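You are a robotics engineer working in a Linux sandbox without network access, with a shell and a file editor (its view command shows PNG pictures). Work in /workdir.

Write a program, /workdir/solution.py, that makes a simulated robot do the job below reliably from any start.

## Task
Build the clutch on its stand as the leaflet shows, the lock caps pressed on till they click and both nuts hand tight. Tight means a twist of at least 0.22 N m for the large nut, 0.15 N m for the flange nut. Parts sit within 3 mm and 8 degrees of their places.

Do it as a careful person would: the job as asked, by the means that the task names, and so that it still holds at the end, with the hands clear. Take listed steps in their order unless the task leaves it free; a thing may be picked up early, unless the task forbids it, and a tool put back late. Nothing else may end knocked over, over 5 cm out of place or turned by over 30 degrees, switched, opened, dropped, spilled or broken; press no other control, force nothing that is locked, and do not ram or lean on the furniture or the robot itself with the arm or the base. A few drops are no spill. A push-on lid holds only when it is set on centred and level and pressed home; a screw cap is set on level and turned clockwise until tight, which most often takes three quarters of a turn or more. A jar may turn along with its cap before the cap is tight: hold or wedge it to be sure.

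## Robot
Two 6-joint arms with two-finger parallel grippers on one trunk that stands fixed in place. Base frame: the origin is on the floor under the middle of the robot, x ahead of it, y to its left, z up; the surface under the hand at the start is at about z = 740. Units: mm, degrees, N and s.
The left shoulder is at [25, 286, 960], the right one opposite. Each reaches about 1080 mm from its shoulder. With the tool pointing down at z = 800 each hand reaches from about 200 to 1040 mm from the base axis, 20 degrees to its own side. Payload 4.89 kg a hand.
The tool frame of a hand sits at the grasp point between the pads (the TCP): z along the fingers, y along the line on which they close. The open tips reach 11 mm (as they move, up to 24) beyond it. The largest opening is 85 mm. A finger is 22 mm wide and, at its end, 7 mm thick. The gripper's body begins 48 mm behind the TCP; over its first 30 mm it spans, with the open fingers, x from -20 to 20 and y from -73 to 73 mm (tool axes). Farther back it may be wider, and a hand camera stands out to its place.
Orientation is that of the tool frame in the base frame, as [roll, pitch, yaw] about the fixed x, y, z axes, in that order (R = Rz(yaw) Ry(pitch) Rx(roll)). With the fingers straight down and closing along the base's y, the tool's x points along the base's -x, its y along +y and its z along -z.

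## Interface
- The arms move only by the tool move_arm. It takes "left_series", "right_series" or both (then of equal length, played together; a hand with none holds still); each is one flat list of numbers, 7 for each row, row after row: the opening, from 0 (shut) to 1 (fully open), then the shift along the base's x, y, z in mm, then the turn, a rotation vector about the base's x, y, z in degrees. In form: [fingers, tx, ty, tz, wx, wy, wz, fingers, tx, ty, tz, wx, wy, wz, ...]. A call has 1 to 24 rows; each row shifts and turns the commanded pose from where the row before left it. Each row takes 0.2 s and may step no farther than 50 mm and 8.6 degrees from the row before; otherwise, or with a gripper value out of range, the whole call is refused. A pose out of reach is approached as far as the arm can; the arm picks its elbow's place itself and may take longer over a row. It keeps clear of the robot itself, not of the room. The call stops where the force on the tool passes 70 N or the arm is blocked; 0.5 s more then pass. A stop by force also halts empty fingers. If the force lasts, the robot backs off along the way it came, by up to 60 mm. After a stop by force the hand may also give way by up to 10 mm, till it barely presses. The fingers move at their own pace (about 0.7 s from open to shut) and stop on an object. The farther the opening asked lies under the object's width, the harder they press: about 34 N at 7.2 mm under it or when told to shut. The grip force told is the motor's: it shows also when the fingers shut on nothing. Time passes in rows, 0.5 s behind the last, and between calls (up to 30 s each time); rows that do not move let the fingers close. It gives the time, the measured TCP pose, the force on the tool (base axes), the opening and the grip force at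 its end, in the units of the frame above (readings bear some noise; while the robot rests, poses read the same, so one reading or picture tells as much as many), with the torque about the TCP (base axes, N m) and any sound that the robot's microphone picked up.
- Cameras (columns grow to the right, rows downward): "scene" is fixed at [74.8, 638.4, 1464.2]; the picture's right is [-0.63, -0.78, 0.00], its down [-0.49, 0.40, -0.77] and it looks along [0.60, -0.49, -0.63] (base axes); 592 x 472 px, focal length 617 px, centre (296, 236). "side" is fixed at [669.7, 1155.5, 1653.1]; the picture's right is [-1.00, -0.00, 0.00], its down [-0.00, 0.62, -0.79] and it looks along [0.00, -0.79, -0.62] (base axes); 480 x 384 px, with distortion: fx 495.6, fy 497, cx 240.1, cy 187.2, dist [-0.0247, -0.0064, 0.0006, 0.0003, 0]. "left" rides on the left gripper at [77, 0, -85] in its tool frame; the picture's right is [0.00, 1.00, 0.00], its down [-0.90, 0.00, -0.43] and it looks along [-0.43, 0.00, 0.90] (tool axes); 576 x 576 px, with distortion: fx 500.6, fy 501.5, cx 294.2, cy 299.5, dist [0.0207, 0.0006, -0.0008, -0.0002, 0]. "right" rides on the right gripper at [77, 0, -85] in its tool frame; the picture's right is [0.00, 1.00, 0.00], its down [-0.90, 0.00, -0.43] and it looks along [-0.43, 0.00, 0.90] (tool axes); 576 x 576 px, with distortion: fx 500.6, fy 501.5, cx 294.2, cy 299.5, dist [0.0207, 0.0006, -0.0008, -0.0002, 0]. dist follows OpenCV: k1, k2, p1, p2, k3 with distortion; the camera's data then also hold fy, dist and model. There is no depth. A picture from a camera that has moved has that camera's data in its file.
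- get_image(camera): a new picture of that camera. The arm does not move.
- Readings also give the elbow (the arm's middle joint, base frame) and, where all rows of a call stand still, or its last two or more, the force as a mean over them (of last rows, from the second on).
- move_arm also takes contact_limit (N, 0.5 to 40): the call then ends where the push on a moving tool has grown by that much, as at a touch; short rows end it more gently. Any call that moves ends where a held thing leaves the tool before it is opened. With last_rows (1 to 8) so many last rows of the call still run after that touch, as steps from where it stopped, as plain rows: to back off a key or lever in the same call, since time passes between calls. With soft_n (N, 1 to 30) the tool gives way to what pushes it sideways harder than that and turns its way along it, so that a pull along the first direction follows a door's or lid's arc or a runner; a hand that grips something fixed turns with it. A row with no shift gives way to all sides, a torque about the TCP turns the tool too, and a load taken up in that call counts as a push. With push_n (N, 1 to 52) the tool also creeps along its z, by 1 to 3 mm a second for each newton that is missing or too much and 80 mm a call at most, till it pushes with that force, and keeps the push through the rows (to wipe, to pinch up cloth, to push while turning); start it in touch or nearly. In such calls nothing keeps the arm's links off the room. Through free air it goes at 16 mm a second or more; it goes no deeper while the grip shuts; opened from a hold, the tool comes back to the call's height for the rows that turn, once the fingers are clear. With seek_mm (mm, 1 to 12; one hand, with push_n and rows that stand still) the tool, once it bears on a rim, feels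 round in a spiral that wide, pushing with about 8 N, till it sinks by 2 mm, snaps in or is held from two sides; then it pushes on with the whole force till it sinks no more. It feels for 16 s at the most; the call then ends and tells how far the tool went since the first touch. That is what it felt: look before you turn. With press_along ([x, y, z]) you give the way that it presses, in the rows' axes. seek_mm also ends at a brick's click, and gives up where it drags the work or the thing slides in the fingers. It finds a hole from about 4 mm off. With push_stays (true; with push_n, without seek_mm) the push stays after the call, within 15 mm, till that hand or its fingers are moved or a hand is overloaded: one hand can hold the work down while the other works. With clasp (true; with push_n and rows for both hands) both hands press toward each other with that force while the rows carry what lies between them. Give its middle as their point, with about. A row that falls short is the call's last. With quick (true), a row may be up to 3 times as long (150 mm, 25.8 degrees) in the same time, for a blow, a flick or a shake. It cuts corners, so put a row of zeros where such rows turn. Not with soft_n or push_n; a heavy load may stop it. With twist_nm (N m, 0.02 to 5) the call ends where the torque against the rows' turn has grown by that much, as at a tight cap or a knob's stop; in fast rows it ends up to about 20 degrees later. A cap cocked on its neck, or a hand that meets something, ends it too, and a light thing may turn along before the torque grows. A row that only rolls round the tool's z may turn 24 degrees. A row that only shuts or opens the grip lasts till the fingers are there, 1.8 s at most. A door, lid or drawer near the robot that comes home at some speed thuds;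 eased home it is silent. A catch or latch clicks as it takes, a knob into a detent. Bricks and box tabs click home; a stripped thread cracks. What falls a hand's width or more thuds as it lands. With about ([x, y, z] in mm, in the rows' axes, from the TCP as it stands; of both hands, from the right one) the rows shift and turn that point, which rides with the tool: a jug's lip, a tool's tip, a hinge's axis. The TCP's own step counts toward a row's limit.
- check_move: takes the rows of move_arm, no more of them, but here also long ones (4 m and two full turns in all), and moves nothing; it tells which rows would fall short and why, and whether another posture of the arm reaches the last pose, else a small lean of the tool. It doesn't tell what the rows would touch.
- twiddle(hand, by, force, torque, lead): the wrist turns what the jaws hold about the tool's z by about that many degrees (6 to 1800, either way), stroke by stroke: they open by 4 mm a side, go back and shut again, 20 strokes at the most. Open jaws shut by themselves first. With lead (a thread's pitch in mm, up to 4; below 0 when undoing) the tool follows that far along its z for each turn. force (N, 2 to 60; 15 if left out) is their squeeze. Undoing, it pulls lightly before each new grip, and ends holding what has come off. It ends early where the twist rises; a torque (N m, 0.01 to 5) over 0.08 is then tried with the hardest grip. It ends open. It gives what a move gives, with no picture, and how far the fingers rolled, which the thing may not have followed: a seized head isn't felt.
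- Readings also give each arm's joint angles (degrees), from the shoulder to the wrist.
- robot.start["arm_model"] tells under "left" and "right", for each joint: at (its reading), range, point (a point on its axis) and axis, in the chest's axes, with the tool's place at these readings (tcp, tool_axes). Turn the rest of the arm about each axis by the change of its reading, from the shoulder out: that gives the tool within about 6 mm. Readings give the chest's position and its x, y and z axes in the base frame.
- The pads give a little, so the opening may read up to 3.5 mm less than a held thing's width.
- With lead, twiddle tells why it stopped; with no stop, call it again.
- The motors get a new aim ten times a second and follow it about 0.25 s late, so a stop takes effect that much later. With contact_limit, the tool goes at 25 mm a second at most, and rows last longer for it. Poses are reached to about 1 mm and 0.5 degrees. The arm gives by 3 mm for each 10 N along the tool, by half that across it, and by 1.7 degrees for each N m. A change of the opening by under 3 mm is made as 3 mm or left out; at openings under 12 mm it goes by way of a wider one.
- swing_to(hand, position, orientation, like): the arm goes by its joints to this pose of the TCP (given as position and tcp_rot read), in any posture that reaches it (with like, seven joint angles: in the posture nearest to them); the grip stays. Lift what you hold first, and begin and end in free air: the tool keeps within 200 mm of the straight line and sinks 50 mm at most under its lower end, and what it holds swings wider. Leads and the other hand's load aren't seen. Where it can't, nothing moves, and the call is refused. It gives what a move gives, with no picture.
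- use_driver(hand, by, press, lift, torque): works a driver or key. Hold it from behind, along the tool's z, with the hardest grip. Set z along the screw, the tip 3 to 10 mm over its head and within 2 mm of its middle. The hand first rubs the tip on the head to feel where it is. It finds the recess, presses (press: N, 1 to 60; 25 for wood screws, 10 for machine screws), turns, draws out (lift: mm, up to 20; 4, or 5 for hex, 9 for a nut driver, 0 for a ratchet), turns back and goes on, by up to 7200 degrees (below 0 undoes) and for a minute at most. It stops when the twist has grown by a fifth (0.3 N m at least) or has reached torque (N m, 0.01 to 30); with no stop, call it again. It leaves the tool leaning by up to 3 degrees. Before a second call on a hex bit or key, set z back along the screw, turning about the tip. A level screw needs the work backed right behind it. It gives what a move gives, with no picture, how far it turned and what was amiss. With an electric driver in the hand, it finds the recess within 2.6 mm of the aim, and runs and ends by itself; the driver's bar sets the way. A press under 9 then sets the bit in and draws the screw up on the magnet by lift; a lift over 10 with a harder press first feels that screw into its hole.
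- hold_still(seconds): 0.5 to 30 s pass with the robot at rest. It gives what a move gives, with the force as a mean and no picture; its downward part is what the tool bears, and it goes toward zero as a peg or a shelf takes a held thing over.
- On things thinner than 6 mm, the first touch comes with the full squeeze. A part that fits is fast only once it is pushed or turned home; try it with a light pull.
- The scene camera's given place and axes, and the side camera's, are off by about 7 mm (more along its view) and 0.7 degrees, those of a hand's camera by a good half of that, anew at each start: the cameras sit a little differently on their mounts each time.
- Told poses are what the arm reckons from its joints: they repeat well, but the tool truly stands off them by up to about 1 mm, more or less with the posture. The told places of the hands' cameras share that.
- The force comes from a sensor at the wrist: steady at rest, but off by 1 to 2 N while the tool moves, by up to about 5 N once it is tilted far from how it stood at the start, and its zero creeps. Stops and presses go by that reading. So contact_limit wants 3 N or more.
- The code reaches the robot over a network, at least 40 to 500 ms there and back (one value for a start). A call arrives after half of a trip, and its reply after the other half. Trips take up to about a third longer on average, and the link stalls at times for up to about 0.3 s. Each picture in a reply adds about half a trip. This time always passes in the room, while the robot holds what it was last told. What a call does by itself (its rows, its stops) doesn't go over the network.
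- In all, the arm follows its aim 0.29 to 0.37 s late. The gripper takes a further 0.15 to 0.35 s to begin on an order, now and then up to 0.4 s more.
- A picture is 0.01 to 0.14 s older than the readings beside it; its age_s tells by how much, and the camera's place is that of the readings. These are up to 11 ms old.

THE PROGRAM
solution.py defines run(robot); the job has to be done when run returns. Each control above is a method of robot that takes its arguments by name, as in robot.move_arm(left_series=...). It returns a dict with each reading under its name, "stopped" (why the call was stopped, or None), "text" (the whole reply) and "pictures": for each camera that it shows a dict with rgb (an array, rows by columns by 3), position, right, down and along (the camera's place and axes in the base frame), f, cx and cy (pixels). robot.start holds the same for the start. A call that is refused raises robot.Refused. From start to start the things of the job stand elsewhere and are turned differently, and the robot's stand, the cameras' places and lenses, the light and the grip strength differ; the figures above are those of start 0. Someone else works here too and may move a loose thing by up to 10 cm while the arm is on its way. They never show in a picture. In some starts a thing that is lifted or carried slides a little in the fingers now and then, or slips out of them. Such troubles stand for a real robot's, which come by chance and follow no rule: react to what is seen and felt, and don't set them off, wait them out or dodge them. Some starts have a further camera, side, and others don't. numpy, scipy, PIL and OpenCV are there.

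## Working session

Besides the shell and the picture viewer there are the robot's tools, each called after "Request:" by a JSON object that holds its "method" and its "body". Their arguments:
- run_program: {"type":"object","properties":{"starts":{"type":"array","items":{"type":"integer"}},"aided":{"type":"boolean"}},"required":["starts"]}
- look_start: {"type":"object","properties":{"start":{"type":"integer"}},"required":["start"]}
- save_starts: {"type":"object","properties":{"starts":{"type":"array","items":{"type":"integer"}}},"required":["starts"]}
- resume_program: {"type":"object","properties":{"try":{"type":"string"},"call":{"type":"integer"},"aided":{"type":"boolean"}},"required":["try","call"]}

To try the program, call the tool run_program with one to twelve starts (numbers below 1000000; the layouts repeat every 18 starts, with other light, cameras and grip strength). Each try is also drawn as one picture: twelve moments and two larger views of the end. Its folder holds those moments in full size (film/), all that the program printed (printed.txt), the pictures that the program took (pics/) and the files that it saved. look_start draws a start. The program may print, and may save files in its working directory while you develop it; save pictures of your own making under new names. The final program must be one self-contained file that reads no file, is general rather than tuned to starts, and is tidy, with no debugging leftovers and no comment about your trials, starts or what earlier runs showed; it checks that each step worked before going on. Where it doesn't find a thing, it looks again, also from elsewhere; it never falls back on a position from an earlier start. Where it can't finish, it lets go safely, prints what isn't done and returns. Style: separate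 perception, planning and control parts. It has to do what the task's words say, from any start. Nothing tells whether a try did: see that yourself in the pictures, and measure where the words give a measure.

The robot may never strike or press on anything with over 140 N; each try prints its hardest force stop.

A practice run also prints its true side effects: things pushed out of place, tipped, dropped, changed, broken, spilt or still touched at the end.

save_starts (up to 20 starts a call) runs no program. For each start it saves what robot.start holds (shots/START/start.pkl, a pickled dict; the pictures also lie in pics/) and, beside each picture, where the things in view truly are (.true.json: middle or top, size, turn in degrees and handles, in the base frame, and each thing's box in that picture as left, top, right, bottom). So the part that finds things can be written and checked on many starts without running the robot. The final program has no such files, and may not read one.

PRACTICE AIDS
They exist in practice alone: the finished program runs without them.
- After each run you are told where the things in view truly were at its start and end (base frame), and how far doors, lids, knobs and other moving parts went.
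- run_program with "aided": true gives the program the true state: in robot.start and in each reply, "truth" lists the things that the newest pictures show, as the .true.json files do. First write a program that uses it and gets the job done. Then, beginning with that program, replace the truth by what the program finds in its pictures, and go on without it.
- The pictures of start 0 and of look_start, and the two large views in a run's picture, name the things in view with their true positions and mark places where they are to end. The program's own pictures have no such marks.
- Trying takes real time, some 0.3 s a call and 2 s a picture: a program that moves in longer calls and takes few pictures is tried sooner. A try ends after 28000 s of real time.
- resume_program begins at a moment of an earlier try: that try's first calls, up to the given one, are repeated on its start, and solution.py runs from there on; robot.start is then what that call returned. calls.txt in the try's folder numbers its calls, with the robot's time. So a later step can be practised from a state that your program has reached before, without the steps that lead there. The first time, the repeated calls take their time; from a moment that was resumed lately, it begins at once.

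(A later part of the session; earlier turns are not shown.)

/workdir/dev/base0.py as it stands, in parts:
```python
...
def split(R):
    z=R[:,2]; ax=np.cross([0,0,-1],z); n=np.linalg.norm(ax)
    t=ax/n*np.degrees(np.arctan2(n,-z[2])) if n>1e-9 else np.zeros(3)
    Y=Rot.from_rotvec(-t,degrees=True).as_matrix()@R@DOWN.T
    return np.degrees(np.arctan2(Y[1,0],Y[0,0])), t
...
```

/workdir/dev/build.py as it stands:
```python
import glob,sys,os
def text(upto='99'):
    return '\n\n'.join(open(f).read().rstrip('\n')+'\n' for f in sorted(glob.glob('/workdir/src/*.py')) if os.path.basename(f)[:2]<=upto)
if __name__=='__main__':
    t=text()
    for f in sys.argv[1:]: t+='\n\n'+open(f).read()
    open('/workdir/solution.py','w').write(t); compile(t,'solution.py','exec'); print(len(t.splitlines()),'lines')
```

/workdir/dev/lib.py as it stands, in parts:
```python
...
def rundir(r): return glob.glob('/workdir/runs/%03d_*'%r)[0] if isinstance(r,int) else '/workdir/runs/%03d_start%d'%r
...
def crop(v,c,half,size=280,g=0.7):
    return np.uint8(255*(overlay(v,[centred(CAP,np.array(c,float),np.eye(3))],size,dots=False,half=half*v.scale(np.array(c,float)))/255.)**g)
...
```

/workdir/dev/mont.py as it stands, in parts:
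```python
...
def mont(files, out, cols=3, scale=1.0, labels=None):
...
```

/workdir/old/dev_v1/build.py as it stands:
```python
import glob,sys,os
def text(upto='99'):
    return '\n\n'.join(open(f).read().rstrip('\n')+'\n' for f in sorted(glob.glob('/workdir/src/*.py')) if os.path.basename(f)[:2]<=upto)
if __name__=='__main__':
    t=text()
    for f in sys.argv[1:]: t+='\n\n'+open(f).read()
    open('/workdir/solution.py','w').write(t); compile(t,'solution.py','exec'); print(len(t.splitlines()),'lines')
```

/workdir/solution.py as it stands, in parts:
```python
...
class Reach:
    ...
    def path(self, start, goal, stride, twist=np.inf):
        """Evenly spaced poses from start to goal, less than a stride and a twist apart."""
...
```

Request:
{"method": "run_program", "body": {"starts": [111,112,113,114,115,116,117,118,119,120,125,126]}}

```text
start 111: the program ran to its end; ended at 1466 s after 624 calls; force stops 0; side effects: none; picture: runs/047_start111/film.png
truly, at the start (base frame, mm): clutch stand middle [789.0, -57.0, 787.0], turned -149.0 degrees; drive plate middle [785.0, 146.0, 777.0], turned -89.0 degrees; clutch drum middle [781.0, 290.0, 771.0], turned -89.0 degrees; retaining ring middle [568.0, 331.0, 753.0], turned -2.0 degrees; brass spacer middle [678.0, 110.0, 756.0], turned -89.0 degrees; thick washer middle [602.0, 174.0, 761.0], turned -89.0 degrees; clutch shoe middle [533.0, -401.0, 759.0], turned 164.0 degrees; rubber damper middle [606.0, -247.0, 755.0], turned -57.0 degrees; clutch spring middle [761.0, -290.0, 753.0], turned 0.0 degrees; clutch shoe middle [781.0, -392.0, 762.0], turned -63.0 degrees; rubber damper middle [831.0, -332.0, 755.0], turned -67.0 degrees; clutch spring middle [590.0, -304.0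, 753.0], turned 45.0 degrees; clutch shoe middle [754.0, -530.0, 761.0], turned 17.0 degrees; rubber damper middle [823.0, -480.0, 755.0], turned 16.0 degrees; clutch spring middle [682.0, -509.0, 753.0], turned 172.0 degrees; large nut middle [684.0, 304.0, 754.0], turned 11.0 degrees
truly, at the end (base frame, mm): clutch stand middle [789.0, -57.0, 787.0], turned -149.0 degrees; drive plate middle [789.0, -57.0, 788.0], turned -115.0 degrees; clutch drum middle [788.0, -57.0, 798.0], turned -117.0 degrees; retaining ring middle [789.0, -57.0, 799.0], turned -115.0 degrees; brass spacer middle [789.0, -57.0, 795.0], turned -109.0 degrees; thick washer middle [789.0, -57.0, 822.0], turned -115.0 degrees; clutch shoe middle [753.0, -57.0, 790.0], turned 177.0 degrees; clutch spring middle [775.0, -79.0, 799.0], turned -32.0 degrees; clutch shoe middle [807.0, -88.0, 790.0], turned -63.0 degrees; clutch spring middle [777.0, -34.0, 799.0], turned 28.0 degrees; clutch shoe middle [807.0, -26.0, 790.0], turned 58.0 degrees; clutch spring middle [814.0, -58.0, 799.0], turned -91.0 degrees; large nut middle [789.0, -57.0, 782.0], turned 153.0 degrees; flange nut middle [789.0, -57.0, 830.0], turned 102.0 degrees; lock cap middle [780.0, -99.0, 801.0], turned 125.0 degrees; shoe parts board middle [700.0, -380.0, 751.0], turned -90.0 degrees
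done: drive plate
  tight at 0.36 N m
done: large nut
done: damper
done: damper
done: damper
done: shoe
done: shoe
done: shoe
done: spring
done: spring
done: spring
done: retaining ring
done: lock cap
done: lock cap
done: lock cap
done: spacer
done: drum
done: washer
  tight at 0.28 N m
done: flange nut
the clutch is built

start 112: the program ran to its end; ended at 1299 s after 622 calls; force stops 0; side effects: none; picture: runs/047_start112/film.png
truly, at the start (base frame, mm): clutch stand middle [623.0, 21.0, 787.0], turned -6.0 degrees; drive plate middle [648.0, 246.0, 777.0], turned -91.0 degrees; clutch drum middle [652.0, 390.0, 771.0], turned -91.0 degrees; retaining ring middle [523.0, 478.0, 752.0], turned 88.0 degrees; brass spacer middle [520.0, 146.0, 747.0], turned -16.0 degrees; thick washer middle [467.0, 282.0, 761.0], turned -91.0 degrees; clutch shoe middle [623.0, -340.0, 762.0], turned 131.0 degrees; clutch spring middle [403.0, -364.0, 753.0], turned 111.0 degrees; clutch shoe middle [531.0, -280.0, 762.0], turned -174.0 degrees; rubber damper middle [714.0, -248.0, 746.0], turned 125.0 degrees; clutch spring middle [441.0, -312.0, 753.0], turned 178.0 degrees; clutch shoe middle [576.0, -455.0, 758.0], turned 173.0 degrees; rubber damper middle [677.0, -467.0, 746.0], turned -8.0 degrees; clutch spring middle [413.0, -154.0, 753.0], turned -13.0 degrees; large nut middle [541.0, 245.0, 754.0], turned 175.0 degrees; flange nut middle [431.0, 221.0, 755.0], turned 78.0 degrees
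truly, at the end (base frame, mm): clutch stand middle [623.0, 21.0, 787.0], turned -6.0 degrees; drive plate middle [623.0, 21.0, 788.0], turned -118.0 degrees; clutch drum middle [623.0, 21.0, 798.0], turned -118.0 degrees; retaining ring middle [624.0, 21.0, 799.0], turned 2.0 degrees; brass spacer middle [623.0, 21.0, 795.0], turned -25.0 degrees; thick washer middle [623.0, 21.0, 822.0], turned -134.0 degrees; clutch shoe middle [643.0, 50.0, 790.0], turned 54.0 degrees; clutch spring middle [607.0, 0.0, 799.0], turned 145.0 degrees; clutch shoe middle [639.0, -11.0, 790.0], turned -66.0 degrees; clutch shoe middle [587.0, 23.0, 790.0], turned 173.0 degrees; clutch spring middle [612.0, 44.0, 799.0], turned 24.0 degrees; large nut middle [623.0, 21.0, 782.0], turned -149.0 degrees; flange nut middle [623.0, 21.0, 830.0], turned -78.0 degrees; lock cap middle [612.0, -21.0, 801.0], turned -97.0 degrees; shoe parts board middle [550.0, -280.0, 751.0], turned -90.0 degrees; drum parts board middle [568.0, 320.0, 754.0], turned -91.0 degrees
done: drive plate
  tight at 0.46 N m
done: large nut
done: damper
done: damper
done: damper
done: shoe
done: shoe
done: shoe
done: spring
done: spring
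done: spring
done: retaining ring
done: lock cap
done: lock cap
done: lock cap
done: spacer
done: drum
done: washer
  tight at 0.27 N m
done: flange nut
the clutch is built

start 113: the program ran to its end; ended at 1763 s after 685 calls; force stops 0; side effects: none; picture: runs/047_start113/film.png
truly, at the start (base frame, mm): clutch stand middle [603.0, -29.0, 787.0], turned 90.0 degrees; drive plate middle [740.0, 197.0, 777.0], turned -92.0 degrees; clutch drum middle [745.0, 341.0, 771.0], turned -92.0 degrees; retaining ring middle [597.0, 427.0, 752.0], turned 119.0 degrees; brass spacer middle [629.0, 78.0, 747.0], turned -62.0 degrees; thick washer middle [559.0, 234.0, 761.0], turned -92.0 degrees; clutch shoe middle [781.0, -242.0, 762.0], turned 170.0 degrees; rubber damper middle [640.0, -436.0, 755.0], turned -96.0 degrees; clutch spring middle [628.0, -202.0, 753.0], turned 145.0 degrees; clutch shoe middle [693.0, -275.0, 762.0], turned -122.0 degrees; rubber damper middle [578.0, -247.0, 755.0], turned 84.0 degrees; clutch spring middle [553.0, -339.0, 753.0], turned 31.0 degrees; clutch shoe middle [723.0, -437.0, 762.0], turned -45.0 degrees; rubber damper middle [645.0, -410.0, 755.0], turned -90.0 degrees; clutch spring middle [482.0, -348.0, 747.0], turned 129.0 degrees; large nut middle [584.0, 280.0, 754.0], turned 134.0 degrees
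truly, at the end (base frame, mm): clutch stand middle [603.0, -29.0, 787.0], turned 90.0 degrees; drive plate middle [603.0, -28.0, 788.0], turned -94.0 degrees; clutch drum middle [603.0, -29.0, 798.0], turned -154.0 degrees; retaining ring middle [602.0, -28.0, 799.0], turned 26.0 degrees; brass spacer middle [603.0, -29.0, 795.0], turned -65.0 degrees; thick washer middle [603.0, -29.0, 822.0], turned -127.0 degrees; clutch shoe middle [609.0, 7.0, 790.0], turned 78.0 degrees; clutch spring middle [583.0, -11.0, 799.0], turned 49.0 degrees; clutch shoe middle [630.0, -51.0, 790.0], turned -42.0 degrees; rubber damper middle [645.0, -31.0, 783.0], turned -168.0 degrees; clutch spring middle [627.0, -19.0, 799.0], turned 107.0 degrees; clutch shoe middle [569.0, -40.0, 790.0], turned -162.0 degrees; rubber damper middle [584.0, 10.0, 783.0], turned -64.0 degrees; clutch spring middle [598.0, -53.0, 799.0], turned -11.0 degrees; large nut middle [603.0, -29.0, 782.0], turned -148.0 degrees; flange nut middle [603.0, -29.0, 830.0], turned -145.0 degrees
done: drive plate
  tight at 0.41 N m
done: large nut
done: damper
done: damper
done: damper
done: shoe
done: shoe
done: shoe
done: spring
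done: spring
done: spring
done: retaining ring
  laying the lock cap down anew
  the lock cap has slipped from the fingers
done: lock cap
done: lock cap
  laying the lock cap down anew
  laying the lock cap down anew
done: lock cap
done: spacer
done: drum
done: washer
  tight at 0.27 N m
done: flange nut
the clutch is built

start 114: the program ran to its end; ended at 1596 s after 654 calls; force stops 0; side effects: none; picture: runs/047_start114/film.png
truly, at the start (base frame, mm): clutch stand middle [691.0, 38.0, 787.0], turned -177.0 degrees; drive plate middle [732.0, 248.0, 777.0], turned -90.0 degrees; clutch drum middle [764.0, 408.0, 771.0], turned 98.0 degrees; retaining ring middle [547.0, 463.0, 754.0], turned 112.0 degrees; brass spacer middle [600.0, 149.0, 747.0], turned -129.0 degrees; thick washer middle [550.0, 280.0, 761.0], turned -90.0 degrees; clutch shoe middle [774.0, -179.0, 762.0], turned 83.0 degrees; rubber damper middle [825.0, -383.0, 746.0], turned -19.0 degrees; clutch spring middle [558.0, -364.0, 753.0], turned 74.0 degrees; clutch shoe middle [697.0, -270.0, 762.0], turned 70.0 degrees; rubber damper middle [518.0, -315.0, 755.0], turned 75.0 degrees; clutch spring middle [503.0, -250.0, 753.0], turned -91.0 degrees; clutch shoe middle [736.0, -358.0, 762.0], turned -90.0 degrees; rubber damper middle [722.0, -396.0, 755.0], turned 92.0 degrees; clutch spring middle [639.0, -403.0, 753.0], turned -115.0 degrees; large nut middle [551.0, 285.0, 754.0], turned -145.0 degrees
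truly, at the end (base frame, mm): clutch stand middle [691.0, 38.0, 787.0], turned -177.0 degrees; drive plate middle [692.0, 38.0, 788.0], turned -108.0 degrees; clutch drum middle [691.0, 38.0, 798.0], turned 74.0 degrees; retaining ring middle [691.0, 38.0, 799.0], turned 12.0 degrees; brass spacer middle [691.0, 38.0, 795.0], turned -127.0 degrees; thick washer middle [691.0, 38.0, 822.0], turned -170.0 degrees; clutch shoe middle [706.0, 71.0, 790.0], turned 64.0 degrees; clutch shoe middle [712.0, 9.0, 790.0], turned -56.0 degrees; clutch spring middle [677.0, 60.0, 799.0], turned -146.0 degrees; clutch shoe middle [656.0, 34.0, 790.0], turned -176.0 degrees; clutch spring middle [681.0, 15.0, 799.0], turned -25.0 degrees; large nut middle [691.0, 38.0, 782.0], turned -29.0 degrees; flange nut middle [691.0, 38.0, 830.0], turned 52.0 degrees; lock cap middle [688.0, -5.0, 801.0], turned 102.0 degrees; lock cap middle [731.0, 56.0, 801.0], turned -78.0 degrees; drum parts board middle [650.0, 320.0, 754.0], turned -90.0 degrees
done: drive plate
  laying the washer down anew
  tight at 0.36 N m
done: large nut
done: damper
  the damper is not where it was
done: damper
done: damper
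done: shoe
done: shoe
done: shoe
done: spring
done: spring
done: spring
done: retaining ring
  the lock cap has slipped from the fingers
done: lock cap
done: lock cap
done: lock cap
done: spacer
done: drum
done: washer
  tight at 0.24 N m
done: flange nut
the clutch is built

start 115: the program ran to its end; ended at 1347 s after 625 calls; force stops 0; side effects: none; picture: runs/047_start115/film.png
truly, at the start (base frame, mm): clutch stand middle [797.0, 25.0, 787.0], turned 46.0 degrees; drive plate middle [858.0, 240.0, 777.0], turned -92.0 degrees; clutch drum middle [941.0, 388.0, 771.0], turned -4.0 degrees; retaining ring middle [743.0, 465.0, 753.0], turned -49.0 degrees; brass spacer middle [750.0, 210.0, 756.0], turned -92.0 degrees; thick washer middle [678.0, 277.0, 761.0], turned -92.0 degrees; clutch shoe middle [863.0, -160.0, 762.0], turned 139.0 degrees; rubber damper middle [636.0, -258.0, 746.0], turned -111.0 degrees; clutch spring middle [692.0, -422.0, 744.0], turned 1.0 degrees; clutch shoe middle [873.0, -273.0, 762.0], turned -145.0 degrees; rubber damper middle [682.0, -219.0, 755.0], turned -1.0 degrees; clutch spring middle [726.0, -250.0, 753.0], turned -109.0 degrees; clutch shoe middle [869.0, -355.0, 762.0], turned 92.0 degrees; rubber damper middle [912.0, -438.0, 746.0], turned 23.0 degrees; clutch spring middle [777.0, -408.0, 753.0], turned 113.0 degrees; large nut middle [738.0, 343.0, 754.0], turned 109.0 degrees
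truly, at the end (base frame, mm): clutch stand middle [797.0, 24.0, 787.0], turned 46.0 degrees; drive plate middle [796.0, 24.0, 788.0], turned -113.0 degrees; clutch drum middle [797.0, 24.0, 798.0], turned -53.0 degrees; retaining ring middle [796.0, 24.0, 799.0], turned -113.0 degrees; brass spacer middle [797.0, 25.0, 795.0], turned -117.0 degrees; thick washer middle [796.0, 24.0, 822.0], turned -125.0 degrees; clutch shoe middle [813.0, 56.0, 790.0], turned 59.0 degrees; clutch spring middle [821.0, 23.0, 799.0], turned 90.0 degrees; clutch shoe middle [815.0, -7.0, 790.0], turned -61.0 degrees; clutch spring middle [783.0, 47.0, 799.0], turned -149.0 degrees; clutch shoe middle [761.0, 23.0, 790.0], turned 179.0 degrees; clutch spring middle [783.0, 1.0, 799.0], turned 149.0 degrees; large nut middle [797.0, 24.0, 782.0], turned -134.0 degrees; flange nut middle [797.0, 24.0, 830.0], turned -75.0 degrees; lock cap middle [763.0, 52.0, 801.0], turned -95.0 degrees; lock cap middle [789.0, -19.0, 801.0], turned -82.0 degrees
done: drive plate
  tight at 0.36 N m
done: large nut
done: damper
done: damper
done: damper
done: shoe
done: shoe
done: shoe
done: spring
done: spring
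done: spring
done: retaining ring
done: lock cap
done: lock cap
done: lock cap
done: spacer
done: drum
done: washer
  tight at 0.27 N m
done: flange nut
the clutch is built

start 116: the program ran to its end; ended at 1775 s after 826 calls; force stops 0; side effects: none; picture: runs/047_start116/film.png
truly, at the start (base frame, mm): clutch stand middle [606.0, -114.0, 787.0], turned 57.0 degrees; drive plate middle [629.0, 161.0, 777.0], turned -84.0 degrees; clutch drum middle [614.0, 304.0, 771.0], turned -84.0 degrees; retaining ring middle [448.0, 329.0, 754.0], turned 160.0 degrees; brass spacer middle [516.0, 28.0, 747.0], turned -85.0 degrees; thick washer middle [445.0, 174.0, 761.0], turned -84.0 degrees; clutch shoe middle [636.0, -288.0, 762.0], turned -90.0 degrees; rubber damper middle [447.0, -232.0, 746.0], turned 30.0 degrees; clutch spring middle [571.0, -264.0, 753.0], turned 85.0 degrees; clutch shoe middle [616.0, -377.0, 762.0], turned -102.0 degrees; rubber damper middle [424.0, -406.0, 755.0], turned 57.0 degrees; clutch spring middle [418.0, -351.0, 753.0], turned 141.0 degrees; clutch shoe middle [636.0, -458.0, 762.0], turned -90.0 degrees; rubber damper middle [643.0, -530.0, 746.0], turned -20.0 degrees; clutch spring middle [475.0, -497.0, 753.0], turned 29.0 degrees; large nut middle [706.0, 195.0, 752.0], turned -21.0 degrees
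truly, at the end (base frame, mm): clutch stand middle [606.0, -114.0, 787.0], turned 57.0 degrees; drive plate middle [607.0, -114.0, 788.0], turned -51.0 degrees; clutch drum middle [607.0, -114.0, 798.0], turned -116.0 degrees; retaining ring middle [607.0, -114.0, 799.0], turned -170.0 degrees; brass spacer middle [606.0, -114.0, 795.0], turned -11.0 degrees; thick washer middle [606.0, -114.0, 822.0], turned -115.0 degrees; clutch shoe middle [642.0, -112.0, 790.0], turned 2.0 degrees; rubber damper middle [567.0, -99.0, 783.0], turned -92.0 degrees; clutch spring middle [581.0, -114.0, 799.0], turned 93.0 degrees; clutch shoe middle [591.0, -146.0, 790.0], turned -119.0 degrees; clutch spring middle [620.0, -137.0, 799.0], turned -148.0 degrees; clutch shoe middle [587.0, -84.0, 790.0], turned 122.0 degrees; clutch spring middle [618.0, -92.0, 799.0], turned 151.0 degrees; large nut middle [606.0, -114.0, 782.0], turned -162.0 degrees; flange nut middle [606.0, -114.0, 830.0], turned -35.0 degrees; lock cap middle [566.0, -131.0, 801.0], turned -155.0 degrees
done: drive plate
  the large nut has slipped from the fingers
  tight at 0.40 N m
done: large nut
done: damper
done: damper
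  the damper has slipped from the fingers
done: damper
done: shoe
done: shoe
done: shoe
done: spring
done: spring
done: spring
done: retaining ring
done: lock cap
done: lock cap
  laying the lock cap down anew
  laying the lock cap down anew
  the lock cap has slipped from the fingers
done: lock cap
  the spacer has slipped from the fingers
done: spacer
done: drum
done: washer
  tight at 0.28 N m
done: flange nut
the clutch is built

start 117: the program ran to its end; ended at 1379 s after 642 calls; force stops 0; side effects: none; picture: runs/047_start117/film.png
truly, at the start (base frame, mm): clutch stand middle [669.0, 12.0, 787.0], turned 168.0 degrees; drive plate middle [714.0, 226.0, 777.0], turned -98.0 degrees; clutch drum middle [768.0, 361.0, 771.0], turned -101.0 degrees; retaining ring middle [625.0, 384.0, 754.0], turned 98.0 degrees; brass spacer middle [617.0, 185.0, 756.0], turned -57.0 degrees; thick washer middle [538.0, 281.0, 761.0], turned -98.0 degrees; clutch shoe middle [748.0, -155.0, 762.0], turned 66.0 degrees; rubber damper middle [541.0, -172.0, 755.0], turned 86.0 degrees; clutch spring middle [640.0, -131.0, 749.0], turned 121.0 degrees; clutch shoe middle [733.0, -315.0, 762.0], turned -44.0 degrees; rubber damper middle [731.0, -212.0, 755.0], turned -52.0 degrees; clutch spring middle [594.0, -250.0, 753.0], turned 79.0 degrees; clutch shoe middle [747.0, -395.0, 762.0], turned -95.0 degrees; rubber damper middle [661.0, -392.0, 755.0], turned -1.0 degrees; clutch spring middle [536.0, -405.0, 753.0], turned -131.0 degrees; large nut middle [612.0, 272.0, 754.0], turned -98.0 degrees
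truly, at the end (base frame, mm): clutch stand middle [669.0, 12.0, 787.0], turned 168.0 degrees; drive plate middle [669.0, 12.0, 788.0], turned -112.0 degrees; clutch drum middle [669.0, 12.0, 798.0], turned -110.0 degrees; retaining ring middle [669.0, 12.0, 799.0], turned 8.0 degrees; brass spacer middle [670.0, 12.0, 795.0], turned -72.0 degrees; thick washer middle [669.0, 12.0, 822.0], turned -133.0 degrees; clutch shoe middle [633.0, 10.0, 790.0], turned 180.0 degrees; rubber damper middle [709.0, -4.0, 783.0], turned 81.0 degrees; clutch spring middle [656.0, -12.0, 799.0], turned 151.0 degrees; clutch shoe middle [688.0, -18.0, 790.0], turned -59.0 degrees; rubber damper middle [635.0, -15.0, 783.0], turned -38.0 degrees; clutch spring middle [655.0, 34.0, 799.0], turned 32.0 degrees; clutch shoe middle [685.0, 44.0, 790.0], turned 60.0 degrees; rubber damper middle [663.0, 54.0, 783.0], turned 60.0 degrees; clutch spring middle [693.0, 12.0, 799.0], turned -89.0 degrees; large nut middle [669.0, 12.0, 782.0], turned 29.0 degrees
done: drive plate
  tight at 0.35 N m
done: large nut
done: damper
done: damper
done: damper
done: shoe
done: shoe
done: shoe
done: spring
done: spring
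done: spring
done: retaining ring
done: lock cap
done: lock cap
  laying the lock cap down anew
done: lock cap
done: spacer
done: drum
done: washer
  tight at 0.29 N m
done: flange nut
the clutch is built

start 118: the program ran to its end; ended at 1403 s after 662 calls; force stops 0; side effects: none; picture: runs/047_start118/film.png
truly, at the start (base frame, mm): clutch stand middle [486.0, 21.0, 787.0], turned -4.0 degrees; drive plate middle [577.0, 249.0, 777.0], turned -90.0 degrees; clutch drum middle [678.0, 381.0, 769.0], turned -180.0 degrees; retaining ring middle [401.0, 428.0, 754.0], turned -62.0 degrees; brass spacer middle [557.0, 134.0, 747.0], turned -65.0 degrees; thick washer middle [395.0, 281.0, 761.0], turned -90.0 degrees; clutch shoe middle [586.0, -188.0, 762.0], turned -90.0 degrees; rubber damper middle [498.0, -148.0, 755.0], turned -172.0 degrees; clutch spring middle [361.0, -365.0, 753.0], turned 165.0 degrees; clutch shoe middle [625.0, -304.0, 762.0], turned 100.0 degrees; rubber damper middle [466.0, -209.0, 755.0], turned 120.0 degrees; clutch spring middle [389.0, -231.0, 753.0], turned -90.0 degrees; clutch shoe middle [612.0, -460.0, 758.0], turned 177.0 degrees; rubber damper middle [491.0, -417.0, 755.0], turned -124.0 degrees; clutch spring middle [406.0, -440.0, 744.0], turned 34.0 degrees; large nut middle [409.0, 238.0, 754.0], turned 38.0 degrees
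truly, at the end (base frame, mm): clutch stand middle [486.0, 21.0, 787.0], turned -5.0 degrees; drive plate middle [487.0, 22.0, 788.0], turned -130.0 degrees; clutch drum middle [486.0, 22.0, 798.0], turned 172.0 degrees; retaining ring middle [487.0, 22.0, 799.0], turned -130.0 degrees; brass spacer middle [487.0, 21.0, 795.0], turned -98.0 degrees; thick washer middle [486.0, 21.0, 822.0], turned -113.0 degrees; clutch shoe middle [452.0, 31.0, 790.0], turned 162.0 degrees; clutch spring middle [511.0, 14.0, 799.0], turned -107.0 degrees; clutch shoe middle [495.0, -13.0, 790.0], turned -78.0 degrees; clutch spring middle [481.0, 47.0, 799.0], turned 13.0 degrees; clutch shoe middle [512.0, 47.0, 790.0], turned 42.0 degrees; clutch spring middle [467.0, 4.0, 799.0], turned 133.0 degrees; large nut middle [486.0, 21.0, 782.0], turned 92.0 degrees; flange nut middle [486.0, 21.0, 830.0], turned 149.0 degrees; lock cap middle [530.0, 24.0, 801.0], turned 171.0 degrees; lock cap middle [467.0, -17.0, 801.0], turned 159.0 degrees
done: drive plate
  tight at 0.40 N m
done: large nut
done: damper
done: damper
done: damper
done: shoe
done: shoe
done: shoe
  laying the spring down anew
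  the spring has slipped from the fingers
done: spring
done: spring
done: spring
done: retaining ring
done: lock cap
done: lock cap
  laying the lock cap down anew
done: lock cap
done: spacer
done: drum
done: washer
  tight at 0.30 N m
done: flange nut
the clutch is built

start 119: the program ran to its end; ended at 1401 s after 657 calls; force stops 0; side effects: none; picture: runs/047_start119/film.png
truly, at the start (base frame, mm): clutch stand middle [707.0, 64.0, 787.0], turned -154.0 degrees; drive plate middle [682.0, 248.0, 777.0], turned -90.0 degrees; clutch drum middle [760.0, 431.0, 768.0], turned 96.0 degrees; retaining ring middle [480.0, 432.0, 754.0], turned -20.0 degrees; brass spacer middle [552.0, 135.0, 747.0], turned 142.0 degrees; thick washer middle [500.0, 280.0, 761.0], turned -90.0 degrees; clutch shoe middle [611.0, -134.0, 761.0], turned 26.0 degrees; rubber damper middle [435.0, -226.0, 746.0], turned 115.0 degrees; clutch spring middle [454.0, -164.0, 753.0], turned -75.0 degrees; clutch shoe middle [467.0, -284.0, 762.0], turned 4.0 degrees; rubber damper middle [679.0, -233.0, 755.0], turned -73.0 degrees; clutch spring middle [537.0, -311.0, 756.0], turned 78.0 degrees; clutch shoe middle [666.0, -385.0, 762.0], turned 104.0 degrees; rubber damper middle [595.0, -360.0, 755.0], turned -90.0 degrees; clutch spring middle [767.0, -365.0, 744.0], turned -92.0 degrees; large nut middle [575.0, 280.0, 754.0], turned -90.0 degrees
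truly, at the end (base frame, mm): clutch stand middle [707.0, 64.0, 787.0], turned -154.0 degrees; drive plate middle [707.0, 64.0, 788.0], turned -114.0 degrees; clutch drum middle [707.0, 64.0, 798.0], turned 69.0 degrees; retaining ring middle [707.0, 65.0, 799.0], turned -114.0 degrees; brass spacer middle [707.0, 64.0, 795.0], turned 133.0 degrees; thick washer middle [707.0, 64.0, 822.0], turned -128.0 degrees; clutch shoe middle [725.0, 34.0, 790.0], turned -61.0 degrees; clutch spring middle [695.0, 87.0, 799.0], turned -151.0 degrees; clutch shoe middle [672.0, 63.0, 790.0], turned 180.0 degrees; clutch spring middle [732.0, 63.0, 799.0], turned 89.0 degrees; clutch shoe middle [725.0, 96.0, 790.0], turned 58.0 degrees; clutch spring middle [694.0, 41.0, 799.0], turned -31.0 degrees; large nut middle [707.0, 64.0, 782.0], turned 17.0 degrees; flange nut middle [707.0, 64.0, 830.0], turned -150.0 degrees; lock cap middle [748.0, 79.0, 801.0], turned -67.0 degrees; lock cap middle [699.0, 22.0, 801.0], turned 173.0 degrees
done: drive plate
  tight at 0.37 N m
done: large nut
done: damper
done: damper
  laying the damper down anew
done: damper
done: shoe
done: shoe
done: shoe
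  laying the lock cap down anew
done: spring
done: spring
done: spring
done: retaining ring
done: lock cap
done: lock cap
done: lock cap
done: spacer
done: drum
done: washer
  tight at 0.25 N m
done: flange nut
the clutch is built

start 120: the program ran to its end; ended at 1515 s after 747 calls; force stops 0; side effects: none; picture: runs/047_start120/film.png
truly, at the start (base frame, mm): clutch stand middle [652.0, -61.0, 787.0], turned 60.0 degrees; drive plate middle [648.0, 150.0, 777.0], turned -89.0 degrees; clutch drum middle [695.0, 321.0, 770.0], turned 93.0 degrees; retaining ring middle [457.0, 350.0, 754.0], turned 71.0 degrees; brass spacer middle [567.0, 93.0, 756.0], turned -28.0 degrees; thick washer middle [466.0, 179.0, 761.0], turned -89.0 degrees; clutch shoe middle [677.0, -262.0, 762.0], turned -47.0 degrees; rubber damper middle [578.0, -242.0, 755.0], turned -124.0 degrees; clutch spring middle [528.0, -260.0, 753.0], turned -18.0 degrees; clutch shoe middle [444.0, -324.0, 762.0], turned -89.0 degrees; rubber damper middle [445.0, -430.0, 755.0], turned 120.0 degrees; clutch spring middle [720.0, -429.0, 744.0], turned -121.0 degrees; clutch shoe middle [617.0, -549.0, 758.0], turned 39.0 degrees; rubber damper middle [550.0, -512.0, 755.0], turned 55.0 degrees; clutch spring middle [476.0, -252.0, 753.0], turned 58.0 degrees; large nut middle [541.0, 180.0, 754.0], turned -89.0 degrees
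truly, at the end (base frame, mm): clutch stand middle [652.0, -61.0, 787.0], turned 59.0 degrees; drive plate middle [651.0, -61.0, 788.0], turned -118.0 degrees; clutch drum middle [652.0, -62.0, 798.0], turned -4.0 degrees; retaining ring middle [651.0, -61.0, 799.0], turned 2.0 degrees; brass spacer middle [652.0, -62.0, 795.0], turned -47.0 degrees; thick washer middle [651.0, -61.0, 822.0], turned -124.0 degrees; clutch shoe middle [616.0, -59.0, 790.0], turned 174.0 degrees; clutch spring middle [641.0, -38.0, 799.0], turned -155.0 degrees; clutch shoe middle [667.0, -93.0, 790.0], turned -65.0 degrees; clutch spring middle [677.0, -64.0, 799.0], turned 85.0 degrees; clutch shoe middle [671.0, -32.0, 790.0], turned 55.0 degrees; clutch spring middle [636.0, -83.0, 799.0], turned 144.0 degrees; large nut middle [652.0, -61.0, 782.0], turned 33.0 degrees; flange nut middle [652.0, -61.0, 830.0], turned 152.0 degrees; lock cap middle [640.0, -103.0, 801.0], turned -28.0 degrees; shoe parts board middle [550.0, -380.0, 751.0], turned -90.0 degrees
done: drive plate
  tight at 0.34 N m
done: large nut
done: damper
done: damper
done: damper
done: shoe
done: shoe
done: shoe
done: spring
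done: spring
done: spring
done: retaining ring
  the lock cap has slipped from the fingers
done: lock cap
done: lock cap
done: lock cap
done: spacer
done: drum
done: washer
  tight at 0.25 N m
done: flange nut
the clutch is built

start 125: the program ran to its end; ended at 1366 s after 641 calls; force stops 0; side effects: none; picture: runs/047_start125/film.png
truly, at the start (base frame, mm): clutch stand middle [689.0, -13.0, 787.0], turned -5.0 degrees; drive plate middle [682.0, 248.0, 777.0], turned -90.0 degrees; clutch drum middle [691.0, 416.0, 771.0], turned -166.0 degrees; retaining ring middle [468.0, 405.0, 754.0], turned -24.0 degrees; brass spacer middle [575.0, 215.0, 756.0], turned -90.0 degrees; thick washer middle [500.0, 280.0, 761.0], turned -90.0 degrees; clutch shoe middle [760.0, -191.0, 762.0], turned 92.0 degrees; rubber damper middle [686.0, -172.0, 755.0], turned -80.0 degrees; clutch spring middle [633.0, -171.0, 753.0], turned -11.0 degrees; clutch shoe middle [686.0, -273.0, 762.0], turned -90.0 degrees; rubber damper middle [768.0, -322.0, 746.0], turned -109.0 degrees; clutch spring middle [456.0, -326.0, 753.0], turned 57.0 degrees; clutch shoe middle [668.0, -430.0, 761.0], turned -150.0 degrees; rubber damper middle [590.0, -381.0, 755.0], turned -72.0 degrees; clutch spring middle [467.0, -434.0, 747.0], turned -127.0 degrees; large nut middle [575.0, 280.0, 754.0], turned -90.0 degrees
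truly, at the end (base frame, mm): clutch stand middle [689.0, -13.0, 787.0], turned -5.0 degrees; drive plate middle [689.0, -14.0, 788.0], turned -101.0 degrees; clutch drum middle [689.0, -13.0, 798.0], turned 139.0 degrees; retaining ring middle [689.0, -14.0, 799.0], turned -101.0 degrees; brass spacer middle [689.0, -13.0, 795.0], turned -110.0 degrees; thick washer middle [689.0, -13.0, 822.0], turned -118.0 degrees; clutch shoe middle [713.0, -40.0, 790.0], turned -48.0 degrees; clutch spring middle [714.0, -8.0, 799.0], turned -79.0 degrees; clutch shoe middle [654.0, -22.0, 790.0], turned -169.0 degrees; clutch spring middle [680.0, -39.0, 799.0], turned 162.0 degrees; clutch shoe middle [699.0, 20.0, 790.0], turned 72.0 degrees; clutch spring middle [672.0, 4.0, 799.0], turned 41.0 degrees; large nut middle [689.0, -13.0, 782.0], turned 31.0 degrees; flange nut middle [689.0, -13.0, 830.0], turned 40.0 degrees; lock cap middle [651.0, 7.0, 801.0], turned 44.0 degrees; lock cap middle [691.0, -57.0, 801.0], turned 3.0 degrees
done: drive plate
  tight at 0.39 N m
done: large nut
done: damper
done: damper
done: damper
done: shoe
done: shoe
done: shoe
done: spring
done: spring
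done: spring
done: retaining ring
done: lock cap
done: lock cap
  laying the lock cap down anew
done: lock cap
done: spacer
done: drum
done: washer
  tight at 0.30 N m
done: flange nut
the clutch is built

start 126: the program ran to its end; ended at 1475 s after 658 calls; force stops 0; side effects: none; picture: runs/047_start126/film.png
truly, at the start (base frame, mm): clutch stand middle [687.0, -1.0, 787.0], turned -152.0 degrees; drive plate middle [782.0, 248.0, 777.0], turned -90.0 degrees; clutch drum middle [807.0, 406.0, 771.0], turned -166.0 degrees; retaining ring middle [641.0, 469.0, 753.0], turned 105.0 degrees; brass spacer middle [653.0, 130.0, 747.0], turned 169.0 degrees; thick washer middle [600.0, 280.0, 761.0], turned -90.0 degrees; clutch shoe middle [865.0, -162.0, 760.0], turned 56.0 degrees; rubber damper middle [581.0, -130.0, 746.0], turned 93.0 degrees; clutch spring middle [580.0, -351.0, 753.0], turned 173.0 degrees; clutch shoe middle [610.0, -263.0, 762.0], turned -126.0 degrees; rubber damper middle [717.0, -233.0, 755.0], turned -18.0 degrees; clutch spring middle [869.0, -277.0, 747.0], turned 29.0 degrees; clutch shoe middle [801.0, -409.0, 762.0], turned 53.0 degrees; rubber damper middle [711.0, -435.0, 746.0], turned 107.0 degrees; clutch spring middle [655.0, -131.0, 744.0], turned -164.0 degrees; large nut middle [686.0, 354.0, 754.0], turned -57.0 degrees
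truly, at the end (base frame, mm): clutch stand middle [687.0, -2.0, 787.0], turned -152.0 degrees; drive plate middle [688.0, -1.0, 788.0], turned -105.0 degrees; clutch drum middle [687.0, -1.0, 798.0], turned 135.0 degrees; retaining ring middle [687.0, -1.0, 799.0], turned 15.0 degrees; brass spacer middle [688.0, -1.0, 795.0], turned 151.0 degrees; thick washer middle [688.0, -2.0, 822.0], turned -124.0 degrees; clutch shoe middle [701.0, 32.0, 790.0], turned 67.0 degrees; rubber damper middle [657.0, -32.0, 783.0], turned 51.0 degrees; clutch spring middle [673.0, 19.0, 799.0], turned -143.0 degrees; clutch shoe middle [710.0, -29.0, 790.0], turned -53.0 degrees; rubber damper middle [677.0, 41.0, 783.0], turned 30.0 degrees; clutch spring middle [677.0, -25.0, 799.0], turned 158.0 degrees; clutch shoe middle [652.0, -7.0, 790.0], turned -173.0 degrees; rubber damper middle [729.0, -12.0, 783.0], turned -147.0 degrees; clutch spring middle [714.0, 3.0, 799.0], turned 96.0 degrees; large nut middle [687.0, -2.0, 782.0], turned 31.0 degrees
  the drive plate has slipped from the fingers
done: drive plate
  tight at 0.40 N m
done: large nut
done: damper
done: damper
done: damper
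done: shoe
done: shoe
done: shoe
done: spring
  laying the spring down anew
done: spring
done: spring
done: retaining ring
done: lock cap
done: lock cap
done: lock cap
done: spacer
done: drum
done: washer
  tight at 0.27 N m
done: flange nut
the clutch is built
```

```bash
cd /workdir; cat > /tmp/b.py <<'E'
from lib import *
ims=[];lab=[]
for s in (111,112,113,114,115,116,117,118,119,120,125,126):
    F=sorted(glob.glob(rundir((47,s))+'/pics/*.png'),key=lambda f:int(os.path.basename(f).split('_')[0]))
    for k,t in ((-22,'before drum'),(-1,'end')):
        ims.append(np.array(Image.open(F[k]).convert('RGB').crop((90,90,500,500)).resize((300,300))));lab.append('%d %s'%(s,t))
mont(ims,'/workdir/view/a.png',6,labels=lab)
E
dev/py /tmp/b.py; md5sum solution.py runs/047_start126/solution.py; grep -c slipped runs/047_*/printed.txt
```

```text
f1b489a539a4c8ca95c31825f33207c5  solution.py
f1b489a539a4c8ca95c31825f33207c5  runs/047_start126/solution.py
runs/047_start111/printed.txt:0
runs/047_start112/printed.txt:0
runs/047_start113/printed.txt:1
runs/047_start114/printed.txt:1
runs/047_start115/printed.txt:0
runs/047_start116/printed.txt:4
runs/047_start117/printed.txt:0
runs/047_start118/printed.txt:1
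runs/047_start119/printed.txt:0
runs/047_start120/printed.txt:1
runs/047_start125/printed.txt:0
runs/047_start126/printed.txt:1
```

View /workdir/view/a.png

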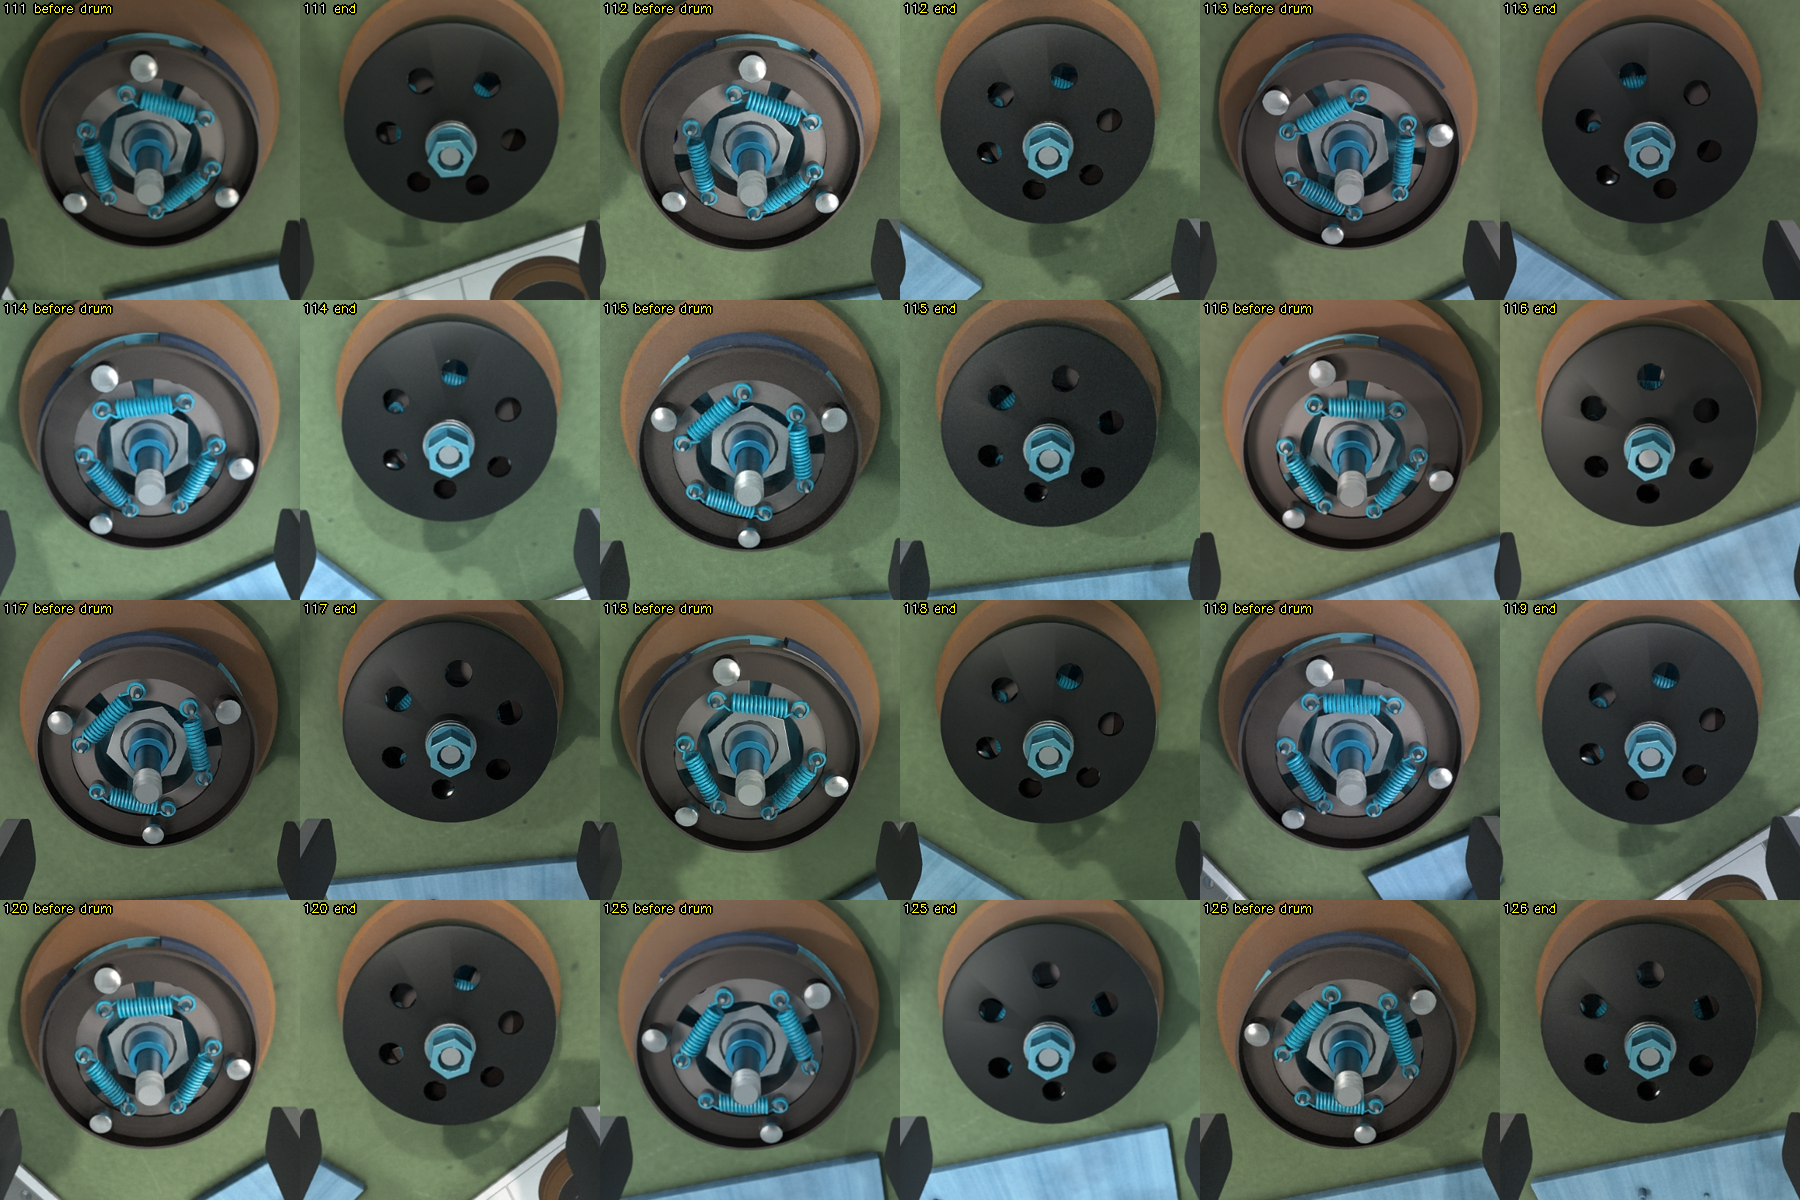

